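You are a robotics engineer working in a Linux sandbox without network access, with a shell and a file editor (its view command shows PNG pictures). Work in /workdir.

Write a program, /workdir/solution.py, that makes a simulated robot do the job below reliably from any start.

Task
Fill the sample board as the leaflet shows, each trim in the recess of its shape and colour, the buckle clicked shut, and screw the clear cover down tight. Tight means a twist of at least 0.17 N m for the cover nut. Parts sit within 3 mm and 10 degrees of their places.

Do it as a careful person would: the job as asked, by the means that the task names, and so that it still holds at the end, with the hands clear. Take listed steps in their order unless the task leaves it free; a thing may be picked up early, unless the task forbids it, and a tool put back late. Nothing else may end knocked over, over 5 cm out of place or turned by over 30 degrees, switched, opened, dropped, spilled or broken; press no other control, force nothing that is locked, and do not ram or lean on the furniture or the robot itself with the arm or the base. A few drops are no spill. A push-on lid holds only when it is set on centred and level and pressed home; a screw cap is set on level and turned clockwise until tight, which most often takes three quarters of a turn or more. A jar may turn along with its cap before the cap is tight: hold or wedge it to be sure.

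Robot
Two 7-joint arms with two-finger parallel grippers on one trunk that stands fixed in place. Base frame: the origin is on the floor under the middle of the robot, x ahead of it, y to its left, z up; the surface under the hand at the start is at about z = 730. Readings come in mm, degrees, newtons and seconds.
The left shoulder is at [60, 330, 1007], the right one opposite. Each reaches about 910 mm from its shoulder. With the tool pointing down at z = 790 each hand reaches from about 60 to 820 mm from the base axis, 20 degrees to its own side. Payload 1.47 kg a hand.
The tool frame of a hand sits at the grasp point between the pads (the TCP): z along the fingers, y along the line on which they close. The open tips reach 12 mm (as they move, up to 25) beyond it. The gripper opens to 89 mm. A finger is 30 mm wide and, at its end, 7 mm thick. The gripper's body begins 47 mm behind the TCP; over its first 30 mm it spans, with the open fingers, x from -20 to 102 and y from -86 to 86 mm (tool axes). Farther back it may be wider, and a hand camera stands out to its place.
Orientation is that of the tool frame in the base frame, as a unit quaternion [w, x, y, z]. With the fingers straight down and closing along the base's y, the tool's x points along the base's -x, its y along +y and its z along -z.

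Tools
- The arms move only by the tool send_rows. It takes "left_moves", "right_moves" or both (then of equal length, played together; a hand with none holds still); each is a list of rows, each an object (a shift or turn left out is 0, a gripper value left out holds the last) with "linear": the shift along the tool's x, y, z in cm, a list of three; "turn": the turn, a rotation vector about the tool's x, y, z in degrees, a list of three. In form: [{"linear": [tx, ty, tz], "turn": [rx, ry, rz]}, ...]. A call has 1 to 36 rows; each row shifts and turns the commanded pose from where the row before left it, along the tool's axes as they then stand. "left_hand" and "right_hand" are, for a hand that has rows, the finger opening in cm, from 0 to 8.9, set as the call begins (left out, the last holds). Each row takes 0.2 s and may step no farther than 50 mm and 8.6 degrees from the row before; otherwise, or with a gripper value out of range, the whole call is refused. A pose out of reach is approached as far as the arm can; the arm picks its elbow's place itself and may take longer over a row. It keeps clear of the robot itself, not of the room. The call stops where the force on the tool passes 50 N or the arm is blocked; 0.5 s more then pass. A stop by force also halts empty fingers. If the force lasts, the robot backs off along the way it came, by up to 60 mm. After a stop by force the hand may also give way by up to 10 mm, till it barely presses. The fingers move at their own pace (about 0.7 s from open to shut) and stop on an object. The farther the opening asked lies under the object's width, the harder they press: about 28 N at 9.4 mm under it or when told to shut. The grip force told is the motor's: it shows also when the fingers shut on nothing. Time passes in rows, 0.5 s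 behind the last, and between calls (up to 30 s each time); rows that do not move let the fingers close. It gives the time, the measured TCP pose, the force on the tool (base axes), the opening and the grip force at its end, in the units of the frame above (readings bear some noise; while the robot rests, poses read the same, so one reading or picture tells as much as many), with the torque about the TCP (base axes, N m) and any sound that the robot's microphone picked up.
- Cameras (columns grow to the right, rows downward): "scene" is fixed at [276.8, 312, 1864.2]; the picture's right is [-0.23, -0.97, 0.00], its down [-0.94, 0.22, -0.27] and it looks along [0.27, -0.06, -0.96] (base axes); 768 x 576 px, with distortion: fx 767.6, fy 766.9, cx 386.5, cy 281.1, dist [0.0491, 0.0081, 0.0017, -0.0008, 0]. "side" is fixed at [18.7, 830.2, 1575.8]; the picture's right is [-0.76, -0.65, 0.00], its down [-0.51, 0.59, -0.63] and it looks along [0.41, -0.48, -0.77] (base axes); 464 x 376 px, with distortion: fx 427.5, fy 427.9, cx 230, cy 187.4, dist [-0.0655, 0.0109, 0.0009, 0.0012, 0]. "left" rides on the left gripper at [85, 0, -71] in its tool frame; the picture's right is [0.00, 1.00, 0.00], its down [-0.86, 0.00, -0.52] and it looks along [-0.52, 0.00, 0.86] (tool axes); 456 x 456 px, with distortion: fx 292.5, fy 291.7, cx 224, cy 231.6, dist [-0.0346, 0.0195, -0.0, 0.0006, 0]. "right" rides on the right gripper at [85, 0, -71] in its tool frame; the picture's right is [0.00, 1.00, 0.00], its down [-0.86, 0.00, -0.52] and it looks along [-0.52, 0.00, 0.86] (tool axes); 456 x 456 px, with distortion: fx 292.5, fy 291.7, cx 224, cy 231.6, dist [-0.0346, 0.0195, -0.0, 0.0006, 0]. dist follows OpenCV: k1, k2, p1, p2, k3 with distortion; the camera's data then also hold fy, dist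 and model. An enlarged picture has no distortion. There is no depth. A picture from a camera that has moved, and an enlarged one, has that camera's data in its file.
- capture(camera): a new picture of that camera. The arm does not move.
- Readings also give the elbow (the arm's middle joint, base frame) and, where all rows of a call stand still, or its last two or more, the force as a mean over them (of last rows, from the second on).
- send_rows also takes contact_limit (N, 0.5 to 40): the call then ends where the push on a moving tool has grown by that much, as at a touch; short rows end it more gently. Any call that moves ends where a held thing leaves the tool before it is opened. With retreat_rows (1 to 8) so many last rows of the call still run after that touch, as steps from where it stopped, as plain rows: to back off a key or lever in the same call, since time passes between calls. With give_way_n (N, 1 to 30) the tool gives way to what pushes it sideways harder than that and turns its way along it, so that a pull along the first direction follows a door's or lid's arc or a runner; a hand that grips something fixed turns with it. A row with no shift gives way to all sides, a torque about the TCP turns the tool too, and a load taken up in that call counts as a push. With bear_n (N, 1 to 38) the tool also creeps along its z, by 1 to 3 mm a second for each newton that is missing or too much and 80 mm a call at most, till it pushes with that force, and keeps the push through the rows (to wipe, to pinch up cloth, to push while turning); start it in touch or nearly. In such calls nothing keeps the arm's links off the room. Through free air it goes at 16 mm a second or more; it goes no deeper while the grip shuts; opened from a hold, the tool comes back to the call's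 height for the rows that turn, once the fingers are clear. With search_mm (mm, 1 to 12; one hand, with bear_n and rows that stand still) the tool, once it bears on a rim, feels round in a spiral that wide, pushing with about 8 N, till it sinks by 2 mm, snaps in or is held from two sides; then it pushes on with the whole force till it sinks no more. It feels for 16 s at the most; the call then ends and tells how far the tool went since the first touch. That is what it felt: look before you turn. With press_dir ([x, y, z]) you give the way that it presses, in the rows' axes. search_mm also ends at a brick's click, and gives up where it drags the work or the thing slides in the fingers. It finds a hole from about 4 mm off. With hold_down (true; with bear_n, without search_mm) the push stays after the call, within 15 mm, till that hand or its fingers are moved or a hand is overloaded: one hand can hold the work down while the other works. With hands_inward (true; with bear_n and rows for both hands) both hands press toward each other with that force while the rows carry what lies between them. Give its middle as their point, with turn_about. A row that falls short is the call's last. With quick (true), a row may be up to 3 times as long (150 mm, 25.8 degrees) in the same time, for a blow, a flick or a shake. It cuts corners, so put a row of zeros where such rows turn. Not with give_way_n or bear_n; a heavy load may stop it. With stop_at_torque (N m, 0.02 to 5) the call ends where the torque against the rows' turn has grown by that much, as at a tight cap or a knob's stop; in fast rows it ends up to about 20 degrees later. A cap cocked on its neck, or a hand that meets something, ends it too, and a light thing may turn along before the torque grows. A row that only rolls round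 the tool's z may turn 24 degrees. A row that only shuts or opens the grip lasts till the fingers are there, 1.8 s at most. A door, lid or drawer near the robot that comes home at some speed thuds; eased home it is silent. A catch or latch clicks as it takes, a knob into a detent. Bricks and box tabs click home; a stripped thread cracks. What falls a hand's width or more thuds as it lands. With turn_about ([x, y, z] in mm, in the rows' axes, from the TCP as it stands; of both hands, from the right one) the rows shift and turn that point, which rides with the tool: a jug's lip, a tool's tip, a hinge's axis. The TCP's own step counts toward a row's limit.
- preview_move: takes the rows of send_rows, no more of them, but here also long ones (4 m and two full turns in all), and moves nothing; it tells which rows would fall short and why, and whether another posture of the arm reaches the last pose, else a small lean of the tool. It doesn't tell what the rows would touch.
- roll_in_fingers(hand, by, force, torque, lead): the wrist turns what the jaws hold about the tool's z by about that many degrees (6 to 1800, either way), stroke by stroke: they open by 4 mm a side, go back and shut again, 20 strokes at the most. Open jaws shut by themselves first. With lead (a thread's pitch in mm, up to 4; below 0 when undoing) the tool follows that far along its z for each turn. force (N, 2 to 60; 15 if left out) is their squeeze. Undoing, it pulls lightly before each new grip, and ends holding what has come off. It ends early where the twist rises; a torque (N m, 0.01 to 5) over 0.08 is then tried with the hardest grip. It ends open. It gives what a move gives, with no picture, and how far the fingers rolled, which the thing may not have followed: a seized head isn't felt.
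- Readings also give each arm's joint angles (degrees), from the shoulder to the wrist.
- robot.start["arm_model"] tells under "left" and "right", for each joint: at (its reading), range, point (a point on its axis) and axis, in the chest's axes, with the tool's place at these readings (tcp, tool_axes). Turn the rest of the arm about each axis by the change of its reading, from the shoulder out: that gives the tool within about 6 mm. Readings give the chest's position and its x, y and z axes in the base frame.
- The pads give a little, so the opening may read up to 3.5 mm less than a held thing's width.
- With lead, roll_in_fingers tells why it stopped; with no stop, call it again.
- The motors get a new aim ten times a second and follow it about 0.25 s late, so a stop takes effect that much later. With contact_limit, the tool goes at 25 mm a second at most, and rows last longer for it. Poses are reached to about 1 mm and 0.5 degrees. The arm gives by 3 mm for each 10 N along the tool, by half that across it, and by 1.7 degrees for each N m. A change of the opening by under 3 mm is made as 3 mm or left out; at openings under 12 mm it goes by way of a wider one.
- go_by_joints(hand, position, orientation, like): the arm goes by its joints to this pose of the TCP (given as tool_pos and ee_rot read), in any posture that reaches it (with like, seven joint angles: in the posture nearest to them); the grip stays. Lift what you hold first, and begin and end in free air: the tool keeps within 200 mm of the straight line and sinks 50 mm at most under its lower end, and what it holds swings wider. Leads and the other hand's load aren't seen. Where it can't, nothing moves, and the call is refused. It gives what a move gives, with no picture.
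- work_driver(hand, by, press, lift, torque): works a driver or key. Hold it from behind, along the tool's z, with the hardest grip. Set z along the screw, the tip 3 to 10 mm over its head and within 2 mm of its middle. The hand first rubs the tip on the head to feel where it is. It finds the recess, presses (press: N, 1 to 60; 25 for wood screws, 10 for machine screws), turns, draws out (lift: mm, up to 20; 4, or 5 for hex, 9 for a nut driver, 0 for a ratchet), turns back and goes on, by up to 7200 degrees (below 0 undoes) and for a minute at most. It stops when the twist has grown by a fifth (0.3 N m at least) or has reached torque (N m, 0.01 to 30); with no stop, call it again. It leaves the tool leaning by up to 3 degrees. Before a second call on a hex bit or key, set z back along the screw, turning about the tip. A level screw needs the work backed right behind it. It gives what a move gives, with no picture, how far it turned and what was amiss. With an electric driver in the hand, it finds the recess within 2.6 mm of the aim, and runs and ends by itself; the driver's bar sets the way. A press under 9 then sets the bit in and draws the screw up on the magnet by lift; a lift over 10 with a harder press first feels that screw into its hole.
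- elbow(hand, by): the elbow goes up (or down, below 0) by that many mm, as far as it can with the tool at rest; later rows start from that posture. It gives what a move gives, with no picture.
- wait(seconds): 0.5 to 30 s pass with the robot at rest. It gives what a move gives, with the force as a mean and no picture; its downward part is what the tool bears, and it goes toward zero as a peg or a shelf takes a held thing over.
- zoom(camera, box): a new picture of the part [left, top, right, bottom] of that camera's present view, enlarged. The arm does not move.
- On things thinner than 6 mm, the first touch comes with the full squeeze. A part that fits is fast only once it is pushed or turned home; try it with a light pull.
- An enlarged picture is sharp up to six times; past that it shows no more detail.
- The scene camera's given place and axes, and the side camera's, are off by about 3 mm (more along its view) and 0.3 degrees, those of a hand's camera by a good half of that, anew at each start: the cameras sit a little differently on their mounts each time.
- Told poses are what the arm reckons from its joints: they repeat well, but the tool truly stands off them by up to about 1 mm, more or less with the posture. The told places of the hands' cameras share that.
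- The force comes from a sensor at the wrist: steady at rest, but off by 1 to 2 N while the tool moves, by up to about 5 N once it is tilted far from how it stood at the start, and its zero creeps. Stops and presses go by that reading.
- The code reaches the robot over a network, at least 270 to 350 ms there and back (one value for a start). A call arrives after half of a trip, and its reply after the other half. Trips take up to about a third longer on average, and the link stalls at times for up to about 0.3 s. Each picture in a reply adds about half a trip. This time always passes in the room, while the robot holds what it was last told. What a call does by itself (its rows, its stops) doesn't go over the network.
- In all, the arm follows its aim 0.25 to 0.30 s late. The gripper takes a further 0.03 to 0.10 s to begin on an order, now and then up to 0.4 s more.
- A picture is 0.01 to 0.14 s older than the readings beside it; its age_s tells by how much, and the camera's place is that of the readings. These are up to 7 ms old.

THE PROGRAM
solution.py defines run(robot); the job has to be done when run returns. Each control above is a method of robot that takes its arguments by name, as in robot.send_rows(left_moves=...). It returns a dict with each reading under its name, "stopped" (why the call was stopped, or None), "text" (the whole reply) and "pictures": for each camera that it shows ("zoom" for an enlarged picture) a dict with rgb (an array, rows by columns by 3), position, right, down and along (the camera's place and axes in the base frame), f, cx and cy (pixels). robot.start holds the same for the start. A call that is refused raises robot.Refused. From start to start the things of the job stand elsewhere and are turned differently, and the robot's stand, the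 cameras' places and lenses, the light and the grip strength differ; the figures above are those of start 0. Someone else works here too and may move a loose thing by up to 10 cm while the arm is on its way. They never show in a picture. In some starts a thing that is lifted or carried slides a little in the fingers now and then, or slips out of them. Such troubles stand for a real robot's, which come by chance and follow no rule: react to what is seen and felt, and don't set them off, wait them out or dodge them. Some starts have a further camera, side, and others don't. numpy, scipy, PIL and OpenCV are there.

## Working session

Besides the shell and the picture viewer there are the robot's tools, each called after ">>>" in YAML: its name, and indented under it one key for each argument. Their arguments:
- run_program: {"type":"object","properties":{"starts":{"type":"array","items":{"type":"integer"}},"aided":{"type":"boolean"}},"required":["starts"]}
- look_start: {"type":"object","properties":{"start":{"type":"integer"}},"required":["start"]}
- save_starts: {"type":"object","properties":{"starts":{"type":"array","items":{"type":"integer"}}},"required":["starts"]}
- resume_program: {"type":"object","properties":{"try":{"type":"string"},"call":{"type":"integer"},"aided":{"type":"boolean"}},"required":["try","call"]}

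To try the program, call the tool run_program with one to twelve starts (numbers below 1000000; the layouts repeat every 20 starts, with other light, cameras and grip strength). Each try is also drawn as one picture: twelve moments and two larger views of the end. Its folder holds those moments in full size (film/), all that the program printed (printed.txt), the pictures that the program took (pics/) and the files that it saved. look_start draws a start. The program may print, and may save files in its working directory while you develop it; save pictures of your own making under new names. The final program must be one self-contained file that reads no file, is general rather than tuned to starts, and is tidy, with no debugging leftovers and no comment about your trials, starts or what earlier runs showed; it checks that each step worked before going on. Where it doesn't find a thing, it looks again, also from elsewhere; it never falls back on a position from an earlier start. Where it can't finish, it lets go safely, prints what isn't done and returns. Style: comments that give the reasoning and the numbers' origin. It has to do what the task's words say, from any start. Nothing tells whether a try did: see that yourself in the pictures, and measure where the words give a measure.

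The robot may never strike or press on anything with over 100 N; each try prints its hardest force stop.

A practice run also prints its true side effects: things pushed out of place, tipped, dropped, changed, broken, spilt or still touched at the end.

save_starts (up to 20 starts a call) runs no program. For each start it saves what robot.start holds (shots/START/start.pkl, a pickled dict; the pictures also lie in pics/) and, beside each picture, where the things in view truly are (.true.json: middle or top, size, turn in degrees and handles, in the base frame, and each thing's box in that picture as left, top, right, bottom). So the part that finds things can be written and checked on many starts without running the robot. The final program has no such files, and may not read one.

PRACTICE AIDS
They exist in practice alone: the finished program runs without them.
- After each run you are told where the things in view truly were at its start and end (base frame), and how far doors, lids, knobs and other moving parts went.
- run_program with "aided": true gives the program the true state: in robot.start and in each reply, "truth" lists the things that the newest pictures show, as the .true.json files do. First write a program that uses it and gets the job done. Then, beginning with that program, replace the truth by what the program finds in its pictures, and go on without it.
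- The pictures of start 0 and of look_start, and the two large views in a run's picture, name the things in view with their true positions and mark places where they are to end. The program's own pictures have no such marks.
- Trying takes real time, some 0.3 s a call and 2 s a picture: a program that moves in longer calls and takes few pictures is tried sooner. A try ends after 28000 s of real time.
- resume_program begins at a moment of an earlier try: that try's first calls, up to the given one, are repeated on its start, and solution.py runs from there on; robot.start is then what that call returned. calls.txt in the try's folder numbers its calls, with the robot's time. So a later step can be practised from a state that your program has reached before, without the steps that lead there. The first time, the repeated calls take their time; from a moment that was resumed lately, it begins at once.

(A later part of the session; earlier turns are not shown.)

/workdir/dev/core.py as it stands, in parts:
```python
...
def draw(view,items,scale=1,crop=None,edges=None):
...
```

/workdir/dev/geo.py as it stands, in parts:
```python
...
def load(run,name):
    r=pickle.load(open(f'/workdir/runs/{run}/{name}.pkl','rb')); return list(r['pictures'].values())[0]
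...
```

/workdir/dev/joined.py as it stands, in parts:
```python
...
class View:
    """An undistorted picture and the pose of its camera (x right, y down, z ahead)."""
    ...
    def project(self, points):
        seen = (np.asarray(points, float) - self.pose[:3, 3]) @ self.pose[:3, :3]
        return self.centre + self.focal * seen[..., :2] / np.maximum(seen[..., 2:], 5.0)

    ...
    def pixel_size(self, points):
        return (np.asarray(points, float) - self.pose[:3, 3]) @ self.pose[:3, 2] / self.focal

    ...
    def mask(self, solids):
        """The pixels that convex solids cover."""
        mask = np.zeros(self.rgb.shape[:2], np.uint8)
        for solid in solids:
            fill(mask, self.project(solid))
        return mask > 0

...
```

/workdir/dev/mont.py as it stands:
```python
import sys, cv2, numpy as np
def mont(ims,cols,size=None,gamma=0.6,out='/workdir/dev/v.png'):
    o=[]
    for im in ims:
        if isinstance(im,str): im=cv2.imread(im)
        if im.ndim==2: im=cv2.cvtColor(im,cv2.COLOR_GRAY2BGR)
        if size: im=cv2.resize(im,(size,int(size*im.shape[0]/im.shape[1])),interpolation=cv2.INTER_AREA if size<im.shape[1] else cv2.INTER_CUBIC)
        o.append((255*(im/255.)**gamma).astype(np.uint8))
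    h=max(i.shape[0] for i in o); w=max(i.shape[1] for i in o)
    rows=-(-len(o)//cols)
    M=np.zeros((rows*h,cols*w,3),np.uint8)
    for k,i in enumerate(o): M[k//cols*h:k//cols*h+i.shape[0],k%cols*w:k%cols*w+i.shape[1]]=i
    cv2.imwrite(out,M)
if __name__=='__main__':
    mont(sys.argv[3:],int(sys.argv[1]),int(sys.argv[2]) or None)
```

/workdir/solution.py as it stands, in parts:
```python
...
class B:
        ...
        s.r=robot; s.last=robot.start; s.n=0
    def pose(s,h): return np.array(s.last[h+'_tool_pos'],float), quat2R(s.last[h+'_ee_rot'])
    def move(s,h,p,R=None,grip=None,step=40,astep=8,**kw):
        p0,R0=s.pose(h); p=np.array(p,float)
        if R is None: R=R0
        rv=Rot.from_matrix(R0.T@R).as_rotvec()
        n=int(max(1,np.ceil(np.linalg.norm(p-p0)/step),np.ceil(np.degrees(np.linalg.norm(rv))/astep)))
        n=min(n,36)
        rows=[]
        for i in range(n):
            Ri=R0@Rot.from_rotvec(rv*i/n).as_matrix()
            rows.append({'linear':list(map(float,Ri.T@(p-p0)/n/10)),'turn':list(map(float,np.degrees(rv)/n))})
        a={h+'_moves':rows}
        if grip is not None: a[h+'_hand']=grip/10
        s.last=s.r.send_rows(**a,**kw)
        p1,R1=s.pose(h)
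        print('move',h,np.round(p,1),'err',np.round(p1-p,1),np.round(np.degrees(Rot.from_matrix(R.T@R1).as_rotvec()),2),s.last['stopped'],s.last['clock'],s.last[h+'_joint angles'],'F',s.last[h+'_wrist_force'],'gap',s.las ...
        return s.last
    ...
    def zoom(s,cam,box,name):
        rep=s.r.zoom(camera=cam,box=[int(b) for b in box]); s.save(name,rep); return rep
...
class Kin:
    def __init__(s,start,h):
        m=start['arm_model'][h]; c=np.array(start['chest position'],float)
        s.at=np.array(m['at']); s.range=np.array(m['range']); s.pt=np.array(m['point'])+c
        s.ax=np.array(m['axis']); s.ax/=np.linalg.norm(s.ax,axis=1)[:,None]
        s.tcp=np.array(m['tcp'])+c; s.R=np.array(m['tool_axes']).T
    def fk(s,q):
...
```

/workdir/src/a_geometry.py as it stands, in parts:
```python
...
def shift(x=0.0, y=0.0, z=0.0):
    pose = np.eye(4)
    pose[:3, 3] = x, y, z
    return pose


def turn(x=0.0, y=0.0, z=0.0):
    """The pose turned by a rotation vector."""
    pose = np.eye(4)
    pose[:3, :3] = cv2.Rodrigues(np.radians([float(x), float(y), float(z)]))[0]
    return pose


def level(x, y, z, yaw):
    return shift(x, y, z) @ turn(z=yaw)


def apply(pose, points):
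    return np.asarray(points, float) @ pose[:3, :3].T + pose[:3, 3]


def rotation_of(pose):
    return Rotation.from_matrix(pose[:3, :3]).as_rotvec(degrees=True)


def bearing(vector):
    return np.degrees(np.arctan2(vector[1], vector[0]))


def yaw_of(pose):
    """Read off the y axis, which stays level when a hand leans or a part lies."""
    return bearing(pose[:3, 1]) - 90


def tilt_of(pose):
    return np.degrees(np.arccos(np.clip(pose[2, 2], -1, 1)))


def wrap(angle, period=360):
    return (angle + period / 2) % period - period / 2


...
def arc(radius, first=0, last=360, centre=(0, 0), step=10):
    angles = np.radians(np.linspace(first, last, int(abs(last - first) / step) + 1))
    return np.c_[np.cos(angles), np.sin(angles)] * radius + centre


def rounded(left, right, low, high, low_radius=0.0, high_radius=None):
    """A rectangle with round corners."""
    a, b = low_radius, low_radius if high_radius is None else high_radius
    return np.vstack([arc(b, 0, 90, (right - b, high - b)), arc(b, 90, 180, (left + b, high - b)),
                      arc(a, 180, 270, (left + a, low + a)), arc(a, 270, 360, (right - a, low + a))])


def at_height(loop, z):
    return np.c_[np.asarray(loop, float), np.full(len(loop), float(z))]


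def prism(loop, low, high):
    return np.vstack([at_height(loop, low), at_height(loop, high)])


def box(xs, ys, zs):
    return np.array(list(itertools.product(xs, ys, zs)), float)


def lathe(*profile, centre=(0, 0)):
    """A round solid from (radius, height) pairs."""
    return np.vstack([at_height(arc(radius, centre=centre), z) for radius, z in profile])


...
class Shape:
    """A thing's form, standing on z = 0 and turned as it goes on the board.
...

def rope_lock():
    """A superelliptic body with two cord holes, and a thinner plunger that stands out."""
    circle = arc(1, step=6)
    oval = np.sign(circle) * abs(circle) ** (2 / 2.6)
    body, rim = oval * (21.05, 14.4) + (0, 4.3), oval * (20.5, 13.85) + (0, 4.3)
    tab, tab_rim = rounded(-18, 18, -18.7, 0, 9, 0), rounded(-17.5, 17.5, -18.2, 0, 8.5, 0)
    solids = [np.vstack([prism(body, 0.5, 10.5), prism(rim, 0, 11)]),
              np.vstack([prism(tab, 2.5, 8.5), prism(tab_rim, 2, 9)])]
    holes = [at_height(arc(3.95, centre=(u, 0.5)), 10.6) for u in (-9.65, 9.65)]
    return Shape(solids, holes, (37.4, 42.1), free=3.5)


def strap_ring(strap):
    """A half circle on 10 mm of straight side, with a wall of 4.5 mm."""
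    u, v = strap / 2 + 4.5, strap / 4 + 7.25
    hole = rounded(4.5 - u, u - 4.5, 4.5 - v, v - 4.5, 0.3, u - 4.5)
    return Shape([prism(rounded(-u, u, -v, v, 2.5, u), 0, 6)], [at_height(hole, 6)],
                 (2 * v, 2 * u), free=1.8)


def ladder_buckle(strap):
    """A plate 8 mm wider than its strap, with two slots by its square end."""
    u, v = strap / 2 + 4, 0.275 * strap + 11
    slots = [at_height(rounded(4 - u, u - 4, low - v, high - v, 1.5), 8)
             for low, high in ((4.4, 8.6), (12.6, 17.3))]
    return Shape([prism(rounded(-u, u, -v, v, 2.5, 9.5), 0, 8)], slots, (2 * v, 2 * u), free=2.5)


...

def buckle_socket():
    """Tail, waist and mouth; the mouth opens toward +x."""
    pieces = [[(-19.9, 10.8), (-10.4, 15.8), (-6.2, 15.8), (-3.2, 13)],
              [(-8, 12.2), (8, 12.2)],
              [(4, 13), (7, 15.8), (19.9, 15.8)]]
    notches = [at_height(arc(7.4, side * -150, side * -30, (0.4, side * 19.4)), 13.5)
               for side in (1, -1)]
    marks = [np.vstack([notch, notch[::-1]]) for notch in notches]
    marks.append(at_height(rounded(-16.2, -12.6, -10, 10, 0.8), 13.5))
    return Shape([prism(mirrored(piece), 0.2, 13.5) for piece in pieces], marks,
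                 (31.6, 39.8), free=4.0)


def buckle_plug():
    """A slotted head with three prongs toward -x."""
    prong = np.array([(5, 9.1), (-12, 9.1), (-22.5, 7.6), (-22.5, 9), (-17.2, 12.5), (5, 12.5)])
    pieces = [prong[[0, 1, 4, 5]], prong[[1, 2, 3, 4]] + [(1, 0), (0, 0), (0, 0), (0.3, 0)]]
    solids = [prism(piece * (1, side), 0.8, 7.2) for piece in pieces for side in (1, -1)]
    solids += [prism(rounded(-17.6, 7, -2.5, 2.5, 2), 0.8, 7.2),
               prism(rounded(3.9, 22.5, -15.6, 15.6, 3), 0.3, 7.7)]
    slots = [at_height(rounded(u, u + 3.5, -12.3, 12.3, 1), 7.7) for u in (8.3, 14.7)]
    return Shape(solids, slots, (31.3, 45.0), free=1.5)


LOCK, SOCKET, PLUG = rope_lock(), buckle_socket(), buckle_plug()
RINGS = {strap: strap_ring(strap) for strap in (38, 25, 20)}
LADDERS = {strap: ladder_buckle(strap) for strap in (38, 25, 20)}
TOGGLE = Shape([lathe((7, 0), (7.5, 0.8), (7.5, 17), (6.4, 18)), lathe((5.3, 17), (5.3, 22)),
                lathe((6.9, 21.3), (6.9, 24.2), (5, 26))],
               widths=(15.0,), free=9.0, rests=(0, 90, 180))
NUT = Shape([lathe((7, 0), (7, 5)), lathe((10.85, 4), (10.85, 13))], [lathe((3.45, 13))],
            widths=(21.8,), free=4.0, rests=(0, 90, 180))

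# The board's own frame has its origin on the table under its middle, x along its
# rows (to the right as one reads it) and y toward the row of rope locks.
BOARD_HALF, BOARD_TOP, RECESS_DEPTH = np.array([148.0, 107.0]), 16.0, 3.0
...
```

```bash
cd /workdir; python3 - <<'E'
import re
s=open('src/a_geometry.py').read()
a=s.index('def rope_lock'); b=s.index('def strap_ring')
s=s[:a]+'''def rope_lock():
    """A superelliptic body with two cord holes, and a thinner plunger that stands out."""
    circle = arc(1, step=6)
    oval = np.sign(circle) * abs(circle) ** (2 / 2.7)
    body, rim = oval * (21.05, 14.5) + (0, 4.3), oval * (20.7, 14.15) + (0, 4.3)
    tab, tab_rim = rounded(-18, 18, -18.5, 0, 9, 0), rounded(-17.7, 17.7, -18.2, 0, 8.7, 0)
    solids = [np.vstack([prism(body, 0.35, 10.75), prism(rim, 0, 11.1)]),
              np.vstack([prism(tab, 2.7, 8.5), prism(tab_rim, 2.4, 8.8)])]
    holes = [at_height(arc(3.95, centre=(u, 0.6)), 10.8) for u in (-9.65, 9.65)]
    return Shape(solids, holes, (37.3, 42.1), free=4.5)


'''+s[b:]
open('src/a_geometry.py','w').write(s)
E
sed -n '1,200p' dev/dims.py | cut -c1-260; python3 - <<'E'
import pickle
s=pickle.load(open('/workdir/shots/0/start.pkl','rb'))
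for h in('left','right'):
    m=s['arm_model'][h]; print(m['range'])
print({k:(v if k!='rgb' else v.shape) for k,v in s['pictures']['left'].items()})
E
```

```text
from core import *
from scipy.spatial import cKDTree
def tune(build,p0,V,pose,sig=.3,rounds=4,fixz=None):
    p0=np.array(p0,float); n=len(p0); x=np.zeros(n+4+3*len(V)); x[:n]=p0
    def poses(x): return [shift(*(x[n:n+3]+x[n+4+3*k:n+7+3*k]))@pose@turn(z=x[n+3]) for k in range(len(V))]
    for r in range(rounds):
        sh=build(*x[:n]); T=[]
        for v,P in zip(V,poses(x)):
            if r==0: P=refine([v],sh,P,(.5,.5,.5,0,0,.1),1.5).pose
            p,nr=visible_edges(v,sh,P); w=apply(P,p); px=v.project(w); o,f=nearest_edges(v,px,nr,(.6 if r<2 else .3)/v.pixel_size(P[:3,3])); f&=v.shows(w)
            T.append((px+o[:,None]*nr)[f])
        def fun(x):
            sh=build(*x[:n]); sh.radius=5; e=[]
            for v,P,t in zip(V,poses(x),T):
                p,nr=visible_edges(v,sh,P); px=v.project(apply(P,p)); d,i=cKDTree(px).query(t)
                e.append(((t-px[i])*nr[i]).sum(1)*v.pixel_size(P[:3,3]))
            e=np.concatenate(e)/.1; fun.e=e
            return np.r_[np.sign(e)*np.sqrt(np.log1p(e**2))*.5,(x[:n]-p0)/1.,x[n+4:]/sig,x[n+3]/3,0 if fixz is None else (x[n+2]-fixz)/.2]
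        def jac(x):
            return np.array([(fun(x+d)-fun(x-d))/.04 for d in np.eye(len(x))*.02]).T
        x=least_squares(fun,x,jac,max_nfev=6).x
    fun(x); print(np.round(x[:n],2).tolist(),x[n:n+4],'inl',(abs(fun.e)<2).mean().round(2),'maxoff',abs(x[n+4:]).max().round(2))
    return build(*x[:n]),poses(x)
def lock(a,b,c,n,h,r,tw,tv,tr,t0,t1,hr,hu,hv,hz):
    circle = arc(1, step=6); oval = np.sign(circle) * abs(circle) ** (2 / n)
    return Shape([np.vstack([prism(oval*(a,b)+(0,c), r, h-r), prism(oval*(a-r,b-r)+(0,c), 0, h)]),np.vstack([prism(rounded(-tw,tw,-tv,0,tr,0),t0+r,t1-r),prism(rounded(r-tw,tw-r,r-tv,0,tr-r,0),t0,t1)])],[at_height(arc(hr, centre=(u, hv)), hz) for u in (-hu, hu)
def sock(L,w,t,a,b,c,d,e,f,g,z0,z1,nr,nv,s0,s1,sw):
    pieces = [[(-L, t), (a, w), (b, w), (c, d)],[(-8, e), (8, e)],[(f, d), (g, w), (L, w)]]
    notches = [at_height(arc(nr, side * -150, side * -30, (0.4, side * nv)), z1) for side in (1, -1)]
    marks = [np.vstack([notch, notch[::-1]]) for notch in notches]+[at_height(rounded(s0,s1,-sw,sw, 0.8), z1)]
    return Shape([prism(mirrored(piece), z0,z1) for piece in pieces], marks)
def tog(r0,z0,r,z1,r2,z2,rn,rc,z3,z4,rt,z5):
    return Shape([lathe((r0, 0), (r, z0), (r, z1), (r2, z2)), lathe((rn, 16), (rn, 22)),lathe((rc,z3), (rc, z4), (rt, z5))])
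def nut(rc,r,z0,z1,rt,rh):
    return Shape([lathe((rc, 0), (rc, 5)), lathe((r, z0), (r, z1-.5),(rt,z1))], [lathe((rh, z1))])
def plug(vi,k,ti,to,b,vo,z0,z1,m,mw,h0,L,hw,hr,y0,y1,s0,s1,sl,sw):
    prong = np.array([(5, vi), (k, vi), (-L, ti), (-L, to), (b, vo), (5, vo)])
    pieces = [prong[[0, 1, 4, 5]], prong[[1, 2, 3, 4]] + [(1, 0), (0, 0), (0, 0), (0.3, 0)]]
    solids = [prism(piece * (1, side), z0,z1) for piece in pieces for side in (1, -1)]
    solids += [prism(rounded(m, 7, -mw, mw, 2), z0,z1),prism(rounded(h0, L, -hw, hw, hr), y0,y1)]
    return Shape(solids,[at_height(rounded(u, u + sl, -sw, sw, 1), y1) for u in (s0,s1)])
if __name__=='__main__':
  L=lambda s:[oldview('003_start0',n) for n in s.split()]
  tune(lock,[21.05,14.4,4.3,2.6,11,.5,18,18.7,9,2,9,3.95,9.65,.5,10.6],L('lock0 lock90 lock180 locktop lockside0 lockside-90'),level(333.8,33.8,.3,-129.5))
  tune(sock,[19.9,15.8,10.8,-10.4,-6.2,-3.2,13,12.2,4,7,.4,13.5,7.4,19.4,-16.2,-12.6,10],L('sock0 sock90 sock180 sock-90 socktop sockside0'),level(395.8,-77.2,.3,-78.7),fixz=0)
  tune(tog,[7,.8,7.5,17,6.4,18,5.3,6.9,21.3,24.2,5,26],L('tog0 togside-90 tog90 tog180 tog-90'),level(442.3,-93.5,.3,0))
  tune(nut,[7,10.85,4,13,10.6,3.45],L('nuttop nutside-90'),level(370.6,275.4,.3,0),fixz=0)
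  tune(plug,[9.1,-12,7.6,9,-17.2,12.5,.8,7.2,-17.6,2.5,3.9,22.5,15.6,3,.3,7.7,8.3,14.7,3.5,12.3],L('plugtop plugside-90 plugside0'),level(633.85,-69,12.3,-88.6),fixz=0)
[[-175.0, 175.0], [-116.0, 118.0], [-175.0, 175.0], [-3.0, 181.0], [-175.0, 175.0], [-95.0, 178.0], [-175.0, 175.0]]
[[-175.0, 175.0], [-116.0, 118.0], [-175.0, 175.0], [-3.0, 181.0], [-175.0, 175.0], [-95.0, 178.0], [-175.0, 175.0]]
{'position': array([ 364.7,  349.2, 1058.4]), 'right': array([ 0.0011,  1.    , -0.0017]), 'down': array([ 8.553e-01, -1.000e-04,  5.182e-01]), 'along': array([ 0.5182, -0.0019, -0.8553]), 'f': 292.5, 'cx': 224.0, 'cy': 231.6, 'fy': 291.7, 'dist': array([-0.0346,  0.0195, -0.    ,  0.0006,  0.    ]), 'model': 'radial', 'age_s': 0.037, 'rgb': (456, 456, 3)}
```

```bash
cd /workdir; python3 - <<'E'
s=open('src/a_geometry.py').read()
a=s.index('def buckle_socket'); b=s.index("# The board's own frame")
s=s[:a]+'''def buckle_socket():
    """Tail, waist and mouth; the mouth opens toward +x."""
    pieces = [[(-19.8, 11), (-10.3, 15.9), (-6, 15.9), (-2.9, 13)],
              [(-8, 12.2), (8, 12.2)],
              [(4.2, 13), (7.5, 15.9), (19.8, 15.9)]]
    notches = [at_height(arc(7.4, side * -150, side * -30, (0.4, side * 19.4)), 13.5)
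               for side in (1, -1)]
    marks = [np.vstack([notch, notch[::-1]]) for notch in notches]
    marks.append(at_height(rounded(-16.15, -12.55, -10, 10, 0.8), 13.5))
    solids = [np.vstack([prism(loop, 1, 13.5), at_height(loop * 0.93, 0)])
              for loop in map(mirrored, pieces)]
    return Shape(solids, marks, (31.8, 39.6), free=5.0)


def buckle_plug():
    """A slotted head with three prongs toward -x."""
    prong = np.array([(5, 9.5), (-12.3, 9.5), (-22.8, 7.7), (-22.8, 9.5), (-18.1, 12.8), (5, 12.8)])
    pieces = [prong[[0, 1, 4, 5]], prong[[1, 2, 3, 4]] + [(1, 0), (0, 0), (0, 0), (0.3, 0)]]
    solids = [prism(piece * (1, side), 0.5, 6.8) for piece in pieces for side in (1, -1)]
    solids += [prism(rounded(-18, 7, -2.5, 2.5, 2), 0.5, 6.8),
               prism(rounded(4, 22.8, -15.9, 15.9, 3), 0, 7.2)]
    slots = [at_height(rounded(u, u + 3.7, -12.5, 12.5, 1), 7.2) for u in (8.5, 15)]
    return Shape(solids, slots, (31.8, 45.6), free=1.5)


LOCK, SOCKET, PLUG = rope_lock(), buckle_socket(), buckle_plug()
RINGS = {strap: strap_ring(strap) for strap in (38, 25, 20)}
LADDERS = {strap: ladder_buckle(strap) for strap in (38, 25, 20)}
TOGGLE = Shape([lathe((6.55, 0), (7.5, 1.5), (7.5, 17), (6.75, 18)), lathe((5.2, 17), (5.2, 22)),
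                lathe((6.8, 21.85), (6.8, 24.55), (5.1, 26))],
               widths=(15.0,), free=9.0, rests=(0, 90, 180))
NUT = Shape([lathe((6.8, 0), (6.8, 5)), lathe((10.75, 3.8), (10.75, 12.8))], [lathe((3.4, 12.8))],
            widths=(21.5,), free=4.0, rests=(0, 90, 180))

'''+s[b:]
open('src/a_geometry.py','w').write(s)
E
cat > src/d_arm.py <<'E'


# ---------------------------------------------------------------- the arms

TABLE_Z = 730.0         # from the task's text
DOWN = turn(y=180)      # the tool with its fingers straight down
WIDE_OPEN = 88.7


def tip_reach(gap):
    """How far the finger tips stand beyond the TCP; they swing on an arc."""
    return np.interp(gap, (0, 15, 25, 35, 45, 55, 70, WIDE_OPEN),
                     (23.9, 25.0, 24.8, 24.3, 23.1, 21.6, 18.4, 12.2))


def finger_solids(gap, margin=0.0):
    """Pad, backing and links of both fingers in the tool's frame."""
    tip, half, solids = tip_reach(gap) + margin, gap / 2, []
    across, outer = (-15 - margin, 15 + margin), half + margin
    for side in (1, -1):
        pad = box(across, (half - margin, outer + 7), (tip - 42, tip))
        backing = box(across, (half, outer + 13), (tip - 42, tip - 8))
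        links = np.vstack([box(across, (half - 3 - margin, outer + 22), (tip - 40,)),
                           box(across, (max(half - 25, 0), max(outer + 25, 62)), (-47,))])
        solids += [solid * (1, side, 1) for solid in (pad, backing, links)]
    return solids


def told_pose(picture):
    pose = shift(*(picture["position"] - np.array([0, 0, TABLE_Z])))
    axes = np.column_stack([picture["right"], picture["down"], picture["along"]])
    pose[:3, :3] = Rotation.from_matrix(axes).as_matrix()
    return pose


class Camera:
    """Takes enlarged pictures only, since they come without distortion."""

    def __init__(self, robot, name):
        picture = robot.start["pictures"][name]
        self.robot, self.name = robot, name
        self.whole = View(picture["rgb"], told_pose(picture), picture["f"],
                          (picture["cx"], picture["cy"]))
        self.error = np.eye(4)      # its true pose in the frame of the told one

    def window(self, left, top, right, bottom):
        reply = self.robot.zoom(camera=self.name, box=[int(left), int(top), int(right), int(bottom)])
        picture = reply["pictures"]["zoom"]
        self.whole.pose = told_pose(picture)
        return View(picture["rgb"], self.whole.pose @ self.error, picture["f"],
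                    (picture["cx"], picture["cy"]))

    def look(self, point=None, radius=None):
        """Everything in view, or a ball round a point."""
        size = self.whole.size
        if point is None:
            return self.window(0, 0, *size)
        share = np.clip(2 * radius / max(self.whole.pixel_size(point), 0.1) / size.min(), 1 / 6, 1)
        half = np.floor(size * share / 2)
        middle = np.clip(np.rint(self.whole.project(point)), half, size - half)
        return self.window(*(middle - half), *(middle + half))


class Linkage:
    """An arm's joints, from the model that the robot gives."""

    def __init__(self, start, side):
        model, chest = start["arm_model"][side], np.subtract(start["chest position"], (0, 0, TABLE_Z))
        self.readings, self.range = np.array(model["at"]), np.array(model["range"])
        self.points = model["point"] + chest
        self.axes = model["axis"] / norm(model["axis"], axis=1, keepdims=True)
        self.tool = shift(*(model["tcp"] + chest))
        self.tool[:3, :3] = np.transpose(model["tool_axes"])
        self.shoulder = self.points[0, :2]

    def forward(self, joints):
        """The tool's pose, and a point on each joint's axis with that axis."""
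        moved, points, axes = np.eye(4), [], []
        for point, axis, angle in zip(self.points, self.axes, joints - self.readings):
            points.append(apply(moved, point))
            axes.append(moved[:3, :3] @ axis)
            moved = moved @ shift(*point) @ turn(*axis * angle) @ shift(*-point)
        return moved @ self.tool, np.array(points), np.array(axes)

    def polar(self, tool):
        """Bearing and distance from the shoulder, height, the wrist's roll and two leans."""
        away = tool[:2, 3] - self.shoulder
        local = turn(z=-bearing(away)) @ tool @ DOWN
        axis = np.cross((0, 0, 1), local[:3, 2])
        lean = axis / (norm(axis) + 1e-9) * tilt_of(local)
        roll = yaw_of(turn(*-lean) @ local) % 360
        return np.array([bearing(away), norm(away), tool[2, 3], roll, *lean[:2]])

    def from_polar(self, heading, distance, z, roll, lean_x=0.0, lean_y=0.0):
        return (level(*self.shoulder, z, heading) @ shift(distance) @ turn(lean_x, lean_y)
                @ turn(z=roll) @ DOWN)

    def posture(self, tool, spare=6.0):
        """Joint angles for a pose with the elbow up and no joint at its stop, or None."""
        heading, _, _, roll = self.polar(tool)[:4]
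        sign = np.sign(self.axes[0, 2])
        low, high = self.range[:, 0] + spare, self.range[:, 1] - spare
        low[3], low[5] = 24, 8      # keep off the stretched elbow and the straight wrist
        joints = np.clip([sign * heading, 30, 0, 100, 0, 70, sign * (180 - roll)], low, high)
        for _ in range(15):
            reached, points, axes = self.forward(joints)
            # A radian of error weighs as much as 300 mm.
            miss = np.r_[tool[:3, 3] - reached[:3, 3], 300 * np.radians(rotation_of(tool @ inv(reached)))]
            if norm(miss) < 0.5:
                return joints
            rates = np.c_[np.cross(axes, reached[:3, 3] - points), 300 * axes].T * (1, 1, 0, 1, 1, 1, 1)
            step = np.degrees(rates.T @ np.linalg.solve(rates @ rates.T + 100 * np.eye(6), miss))
            joints = np.clip(joints + step * min(1, 30 / abs(step).max()), low, high)
        return None


class Arm:
    """One arm with its hand and camera."""

    def __init__(self, robot, side):
        self.robot, self.side = robot, side
        self.linkage, self.camera = Linkage(robot.start, side), Camera(robot, side)
        self.read(robot.start)
        self.aim = self.pose        # the commanded pose, on which rows build
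        self.mount = inv(self.pose) @ self.camera.whole.pose

    def read(self, reply):
        w, x, y, z = reply[self.side + "_ee_rot"]
        self.pose = shift(*np.subtract(reply[self.side + "_tool_pos"], (0, 0, TABLE_Z)))
        self.pose[:3, :3] = Rotation.from_quat([x, y, z, w]).as_matrix()
        self.gap = reply[self.side + "_finger_gap"]
        self.force = np.array(reply[self.side + "_wrist_force"])
        self.moment = np.array(reply[self.side + "_moment"])
        self.joints = np.array(reply[self.side + "_joint angles"])
        self.text = reply["text"]
        return reply

    def look(self, point=None, radius=None):
        self.camera.whole.pose = self.pose @ self.mount @ self.camera.error
        view = self.camera.look(point, radius)
        self.pose = self.camera.whole.pose @ inv(self.mount)
        body = box((-38, 38), (-55, 55), (-60, -45))
        view.blind = view.mask(apply(self.pose, solid) for solid in finger_solids(self.gap, 0.8) + [body])
        return view

    def send(self, poses, gap=None, **options):
        """One call of rows through these poses.  True unless it was stopped."""
        steps = [inv(last) @ pose for last, pose in zip([self.aim] + poses, poses)]
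        options[self.side + "_moves"] = [{"linear": (step[:3, 3] / 10).tolist(),
                                          "turn": rotation_of(step).tolist()} for step in steps]
        if gap is not None:
            options[self.side + "_hand"] = float(np.clip(gap / 10, 0, 8.9))
        stopped = self.read(self.robot.send_rows(**options))["stopped"]
        self.aim = self.pose if stopped or "bear_n" in options else poses[-1]
        return not stopped

    def move(self, *goals, pace=40.0, **options):
        """Straight through some poses, by pace mm and 8 degrees a row at most."""
        poses, last = [], self.aim
        for goal in goals:
            way, swing = goal[:3, 3] - last[:3, 3], rotation_of(inv(last) @ goal)
            count = int(max(norm(way) / pace, norm(swing) / 8)) + 1
            poses += [shift(*way * k / count) @ last @ turn(*swing * k / count)
                      for k in range(1, count + 1)]
            last = goal
        return all(self.send(poses[k:k + 36], **options) for k in range(0, len(poses), 36))

    def grip(self, gap):
        self.send([self.aim], gap)

    def unfold(self, goal):
        """Go by joints, into the posture that all plans reckon with."""
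        x, y, z, w = Rotation.from_matrix(goal[:3, :3]).as_quat().tolist()
        self.read(self.robot.go_by_joints(
            hand=self.side, position=(goal[:3, 3] + (0, 0, TABLE_Z)).tolist(),
            orientation=[w, x, y, z], like=self.linkage.posture(goal).tolist()))
        self.aim = goal

    def route(self, first, last):
        """Poses on an arc round the shoulder, on which the wrist does not pass its stop."""
        ends = self.linkage.polar(first), self.linkage.polar(last)
        count = int((abs(ends[1] - ends[0]) / (6, 70, 70, 14, 14, 14)).max()) + 2
        return [self.linkage.from_polar(*place) for place in np.linspace(*ends, count)]
E
cat > dev/build.sh <<'E'
#!/bin/bash
# usage: build.sh [dev harness files...]
cd /workdir; cat src/*.py "$@" > solution.py; python3 -m py_compile solution.py && wc -l solution.py; rm -rf __pycache__
E
chmod +x dev/build.sh
cat > dev/h0.py <<'E'

# ---- dev harness
import pickle, time, os, traceback
np.set_printoptions(precision=2,suppress=True,linewidth=200)
LOG=[None]
def log(*a):
    if LOG[0] is None: LOG[0]=open('log.txt','w')
    print(*a,file=LOG[0],flush=True)
def show(pose): return f'{pose[:3,3]} yaw {wrap(yaw_of(pose)):.1f} tilt {tilt_of(pose):.1f}'
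def keep(name,view,**kw):
    pickle.dump(dict(rgb=view.rgb,pose=view.pose,focal=view.focal,centre=view.centre,blind=view.blind,**kw),open(name+'.pkl','wb')); return view
def state(tag,arm): log(tag,show(arm.pose@DOWN),'err',arm.pose[:3,3]-arm.aim[:3,3],'gap',arm.gap,'F',arm.force,'M',arm.moment)
def words(arm): return ' | '.join(l for l in arm.text.splitlines() if not l.startswith(('left_','right_','chest')))
def go(arm,goal,z=100,**kw):
    a,b=arm.aim.copy(),goal.copy(); a[2,3]=max(z,a[2,3]); b[2,3]=max(z,b[2,3])
    arm.move(*arm.route(a,b),goal,**kw)
def run(robot):
    try: experiment(robot)
    except Exception: log(traceback.format_exc())
    print(' '*3000)
E
cat > dev/e1.py <<'E'
def experiment(robot):
    log(os.path.exists('/workdir/shots/0/start.pkl'))
    for side,sg in (('left',1),('right',-1)):
        arm=Arm(robot,side)
        arm.unfold(arm.linkage.from_polar(sg*70,330,320,180)); state('park',arm)
    for side,sg in (('left',1),('right',-1)):
        arm=Arm(robot,side); arm.read(robot.wait(seconds=.5)); arm.aim=park=arm.linkage.from_polar(sg*70,330,320,180)
        T=[t for t in robot.start['truth'] if 'lock' in t['name']]
        t=min(T,key=lambda t:abs(norm(np.array(t['centre'][:2])-arm.linkage.shoulder)-450)); log(t)
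        L=level(*t['centre'][:2],0,t['yaw'])
        for k,roll in enumerate((45,135,225,315)):
            p=arm.linkage.polar(L@DOWN); go(arm,arm.linkage.from_polar(p[0],p[1],75,roll),150 if k==0 else 75); state('v',arm)
            keep(f'{side}_lock{k}',arm.look(apply(L,LOCK.middle),36),tool=arm.pose,L=L)
        for g in (89,60,35):
            arm.grip(g); arm.read(robot.wait(seconds=.5))
            for s in (1,-1): keep(f'{side}_tip{g}_{s}',arm.look(apply(arm.pose,(0,s*arm.gap/2,tip_reach(g)-10)),26),tool=arm.pose,gap=arm.gap)
        go(arm,park,150); state('park',arm); log(arm.joints)
E
dev/build.sh dev/h0.py dev/e1.py
```

```text
604 solution.py
```

>>> run_program:
  starts: [0,2,8]
  aided: true

```text
start 0: the program ran to its end; ended at 102 s after 49 calls; force stops 0; side effects: none; picture: runs/007_start0/film.png
truly, at the start (base frame, mm): sample rope lock middle [346.0, 138.0, 736.0], turned -75.0 degrees; sample rope lock middle [406.0, 9.0, 736.0], turned 149.0 degrees; sample rope lock middle [334.0, 34.0, 736.0], turned -130.0 degrees; sample rope lock middle [524.0, -184.0, 736.0], turned 56.0 degrees; sample rope lock middle [738.0, 49.0, 736.0], turned 119.0 degrees; narrow ladder buckle middle [508.0, -7.0, 753.0], turned -88.0 degrees; medium ladder buckle middle [510.0, -67.0, 753.0], turned -88.0 degrees; wide ladder buckle middle [506.0, 68.0, 753.0], turned -88.0 degrees; narrow strap ring middle [571.0, 79.0, 752.0], turned -88.0 degrees; medium strap ring middle [575.0, -66.0, 752.0], turned -88.0 degrees; wide strap ring middle [573.0, 9.0, 752.0], turned -88.0 degrees; barrel toggle middle [443.0, -93.0, 743.0], turned -92.0 degrees; barrel toggle middle [312.0, 226.0, 743.0], turned 136.0 degrees; barrel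 toggle middle [367.0, -145.0, 743.0], turned 98.0 degrees; buckle socket middle [396.0, -77.0, 737.0], turned 11.0 degrees; board cover middle [539.0, 604.0, 743.0], turned 3.0 degrees
truly, at the end (base frame, mm): sample rope lock middle [346.0, 138.0, 736.0], turned -75.0 degrees; sample rope lock middle [406.0, 9.0, 736.0], turned 149.0 degrees; sample rope lock middle [334.0, 34.0, 736.0], turned -130.0 degrees; sample rope lock middle [524.0, -184.0, 736.0], turned 56.0 degrees; sample rope lock middle [738.0, 49.0, 736.0], turned 119.0 degrees; narrow ladder buckle middle [508.0, -7.0, 753.0], turned -88.0 degrees; medium ladder buckle middle [510.0, -67.0, 753.0], turned -88.0 degrees; wide ladder buckle middle [506.0, 68.0, 753.0], turned -88.0 degrees; narrow strap ring middle [571.0, 79.0, 752.0], turned -88.0 degrees; medium strap ring middle [575.0, -66.0, 752.0], turned -88.0 degrees; wide strap ring middle [573.0, 9.0, 752.0], turned -88.0 degrees; barrel toggle middle [443.0, -93.0, 743.0], turned -92.0 degrees; barrel toggle middle [312.0, 226.0, 743.0], turned 136.0 degrees; barrel toggle middle [367.0, -145.0, 743.0], turned 98.0 degrees; buckle socket middle [396.0, -77.0, 737.0], turned 11.0 degrees; board cover middle [539.0, 604.0, 743.0], turned 3.0 degrees

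start 2: the program ran to its end; ended at 104 s after 49 calls; force stops 0; side effects: none; picture: runs/007_start2/film.png
truly, at the start (base frame, mm): sample rope lock middle [261.0, -213.0, 736.0], turned 34.0 degrees; sample rope lock middle [223.0, 212.0, 736.0], turned 153.0 degrees; sample rope lock middle [250.0, -35.0, 736.0], turned -179.0 degrees; sample rope lock middle [248.0, 97.0, 736.0], turned 161.0 degrees; sample rope lock middle [316.0, -100.0, 736.0], turned -66.0 degrees; narrow ladder buckle middle [402.0, -58.0, 753.0], turned -85.0 degrees; medium ladder buckle middle [407.0, -118.0, 753.0], turned -85.0 degrees; wide ladder buckle middle [396.0, 17.0, 753.0], turned -85.0 degrees; narrow strap ring middle [460.0, 32.0, 752.0], turned -85.0 degrees; medium strap ring middle [472.0, -112.0, 752.0], turned -85.0 degrees; wide strap ring middle [466.0, -38.0, 752.0], turned -85.0 degrees; barrel toggle middle [567.0, -89.0, 743.0], turned -72.0 degrees; barrel toggle middle [590.0, -168.0, 743.0], turned 56.0 degrees; barrel toggle middle [339.0, -202.0, 743.0], turned -142.0 degrees; buckle socket middle [238.0, -114.0, 737.0], turned -18.0 degrees; board cover middle [414.0, 539.0, 743.0], turned 5.0 degrees
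truly, at the end (base frame, mm): sample rope lock middle [261.0, -213.0, 736.0], turned 34.0 degrees; sample rope lock middle [223.0, 212.0, 736.0], turned 153.0 degrees; sample rope lock middle [250.0, -35.0, 736.0], turned -179.0 degrees; sample rope lock middle [248.0, 97.0, 736.0], turned 161.0 degrees; sample rope lock middle [316.0, -100.0, 736.0], turned -66.0 degrees; narrow ladder buckle middle [402.0, -58.0, 753.0], turned -85.0 degrees; medium ladder buckle middle [407.0, -118.0, 753.0], turned -85.0 degrees; wide ladder buckle middle [396.0, 17.0, 753.0], turned -85.0 degrees; narrow strap ring middle [460.0, 32.0, 752.0], turned -85.0 degrees; medium strap ring middle [472.0, -112.0, 752.0], turned -85.0 degrees; wide strap ring middle [466.0, -38.0, 752.0], turned -85.0 degrees; barrel toggle middle [567.0, -89.0, 743.0], turned -72.0 degrees; barrel toggle middle [590.0, -168.0, 743.0], turned 56.0 degrees; barrel toggle middle [339.0, -202.0, 743.0], turned -142.0 degrees; buckle socket middle [238.0, -114.0, 737.0], turned -18.0 degrees; board cover middle [414.0, 539.0, 743.0], turned 5.0 degrees

start 8: the program ran to its end; ended at 99 s after 48 calls; force stops 0; side effects: none; picture: runs/007_start8/film.png
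truly, at the start (base frame, mm): sample rope lock middle [415.0, -304.0, 736.0], turned 98.0 degrees; sample rope lock middle [237.0, -113.0, 736.0], turned -59.0 degrees; sample rope lock middle [314.0, -108.0, 736.0], turned 80.0 degrees; sample rope lock middle [594.0, -241.0, 736.0], turned -166.0 degrees; sample rope lock middle [318.0, -318.0, 736.0], turned -100.0 degrees; narrow ladder buckle middle [395.0, -150.0, 753.0], turned -90.0 degrees; medium ladder buckle middle [395.0, -210.0, 753.0], turned -90.0 degrees; wide ladder buckle middle [395.0, -75.0, 753.0], turned -90.0 degrees; narrow strap ring middle [460.0, -65.0, 752.0], turned -90.0 degrees; medium strap ring middle [460.0, -210.0, 752.0], turned -90.0 degrees; wide strap ring middle [460.0, -135.0, 752.0], turned -90.0 degrees; barrel toggle middle [604.0, -137.0, 743.0], turned -115.0 degrees; barrel toggle middle [569.0, -23.0, 743.0], turned 74.0 degrees; barrel toggle middle [283.0, -218.0, 743.0], turned 95.0 degrees; buckle socket middle [236.0, -203.0, 737.0], turned 1.0 degrees; board cover middle [391.0, 513.0, 743.0], turned -34.0 degrees
truly, at the end (base frame, mm): sample rope lock middle [415.0, -304.0, 736.0], turned 98.0 degrees; sample rope lock middle [237.0, -113.0, 736.0], turned -59.0 degrees; sample rope lock middle [314.0, -108.0, 736.0], turned 80.0 degrees; sample rope lock middle [594.0, -241.0, 736.0], turned -166.0 degrees; sample rope lock middle [318.0, -318.0, 736.0], turned -100.0 degrees; narrow ladder buckle middle [395.0, -150.0, 753.0], turned -90.0 degrees; medium ladder buckle middle [395.0, -210.0, 753.0], turned -90.0 degrees; wide ladder buckle middle [395.0, -75.0, 753.0], turned -90.0 degrees; narrow strap ring middle [460.0, -65.0, 752.0], turned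 -90.0 degrees; medium strap ring middle [460.0, -210.0, 752.0], turned -90.0 degrees; wide strap ring middle [460.0, -135.0, 752.0], turned -90.0 degrees; barrel toggle middle [604.0, -137.0, 743.0], turned -115.0 degrees; barrel toggle middle [569.0, -23.0, 743.0], turned 74.0 degrees; barrel toggle middle [283.0, -218.0, 743.0], turned 95.0 degrees; buckle socket middle [236.0, -203.0, 737.0], turned 1.0 degrees; board cover middle [391.0, 513.0, 743.0], turned -34.0 degrees
```

```bash
cd /workdir; cut -c1-200 runs/007_start8/log.txt; cat >> dev/core.py <<'E'
def load(run,name):
    d=pickle.load(open(f'/workdir/runs/{run}/{name}.pkl','rb')); v=View(d['rgb'],d['pose'],d['focal'],d['centre']); v.blind=d['blind']; v.d=d; return v
def blinded(view,im):
    c,_=cv2.findContours(cv2.resize(view.blind.astype(np.uint8),im.shape[1::-1],interpolation=cv2.INTER_NEAREST),cv2.RETR_LIST,cv2.CHAIN_APPROX_SIMPLE)
    return cv2.drawContours(np.ascontiguousarray(im),c,-1,(0,255,255),1)
E
cd dev; python3 - <<'E'
from core import *
ims=[]
for r,s in (('007_start0','left'),('007_start2','right'),('007_start8','left')):
    for n in ('tip89_1','tip89_-1','tip35_1','lock1'):
        v=load(r,s+'_'+n); ims.append(blinded(v,draw(v,[])))
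mont(ims,4,400,1)
E
```

```text
True
park [172.1 640.2 320.1] yaw -110.0 tilt 0.3 err [-0.67  0.2   0.1 ] gap 88.8 F [-0.1 -0.2  0.1] M [ 0.03 -0.02  0.  ]
park [ 172.9 -639.8  319.8] yaw 110.0 tilt 0.1 err [ 0.13  0.4  -0.2 ] gap 88.8 F [0.  0.1 0.1] M [-0.01 -0.01  0.  ]
{'name': 'sample rope lock', 'centre': [237.0, -113.0, 736.0], 'size': [42.0, 37.0, 11.0], 'yaw': -59.0, 'tilt': 0, 'foot_top_z': [730.0, 741.0]}
v [ 236.5 -113.4   77.2] yaw -23.0 tilt 0.3 err [-0.5 -0.4  2.2] gap 88.8 F [0.1 0.5 0.7] M [-0.07  0.02  0.  ]
v [ 237.4 -113.7   76.4] yaw 66.7 tilt 0.2 err [ 0.4 -0.7  1.4] gap 88.8 F [-0.1  0.   0.2] M [ 0.   -0.01 -0.01]
v [ 237.7 -113.3   76.9] yaw 156.8 tilt 0.1 err [ 0.7 -0.3  1.9] gap 88.8 F [0.3 0.1 0.2] M [-0.03  0.04  0.  ]
v [ 237.5 -113.2   76.8] yaw -113.3 tilt 0.3 err [ 0.5 -0.2  1.8] gap 88.8 F [0.1 0.2 0.4] M [-0.03  0.01  0.  ]
park [171.1 639.3 320.9] yaw -110.0 tilt 0.1 err [-1.67 -0.7   0.9 ] gap 34.8 F [-0.1  0.1  0.2] M [-0.01 -0.02  0.  ]
[ -2.1 -49.8 -45.3 128.2 -32.8  91.3  33.9]
{'name': 'sample rope lock', 'centre': [594.0, -241.0, 736.0], 'size': [42.0, 37.0, 11.0], 'yaw': -166.0, 'tilt': 0, 'foot_top_z': [730.0, 741.0]}
v [ 594.1 -240.3   74.3] yaw 54.5 tilt 0.1 err [ 0.1  0.7 -0.7] gap 88.8 F [0.1 0.7 0.3] M [-0.1   0.02 -0.01]
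v [ 594.  -240.5   74.6] yaw 144.6 tilt 0.3 err [ 0.   0.5 -0.4] gap 88.8 F [-0.1  0.3  0.3] M [-0.04 -0.01 -0.01]
v [ 594.2 -240.5   74.5] yaw -125.5 tilt 0.3 err [ 0.2  0.5 -0.5] gap 88.8 F [-0.4  0.1  0. ] M [-0.02 -0.06 -0.01]
v [ 594.  -240.8   74.2] yaw -35.3 tilt 0.3 err [ 0.   0.2 -0.8] gap 88.8 F [-0.3  0.1  0.2] M [-0.02 -0.05  0.  ]
park [ 173.9 -640.1  320.7] yaw 110.1 tilt 0.2 err [1.13 0.1  0.7 ] gap 34.8 F [-0.1  0.2  0. ] M [-0.03 -0.02 -0.01]
[-165.6   63.3  131.3  126.   -43.3  102.3   45.8]
```

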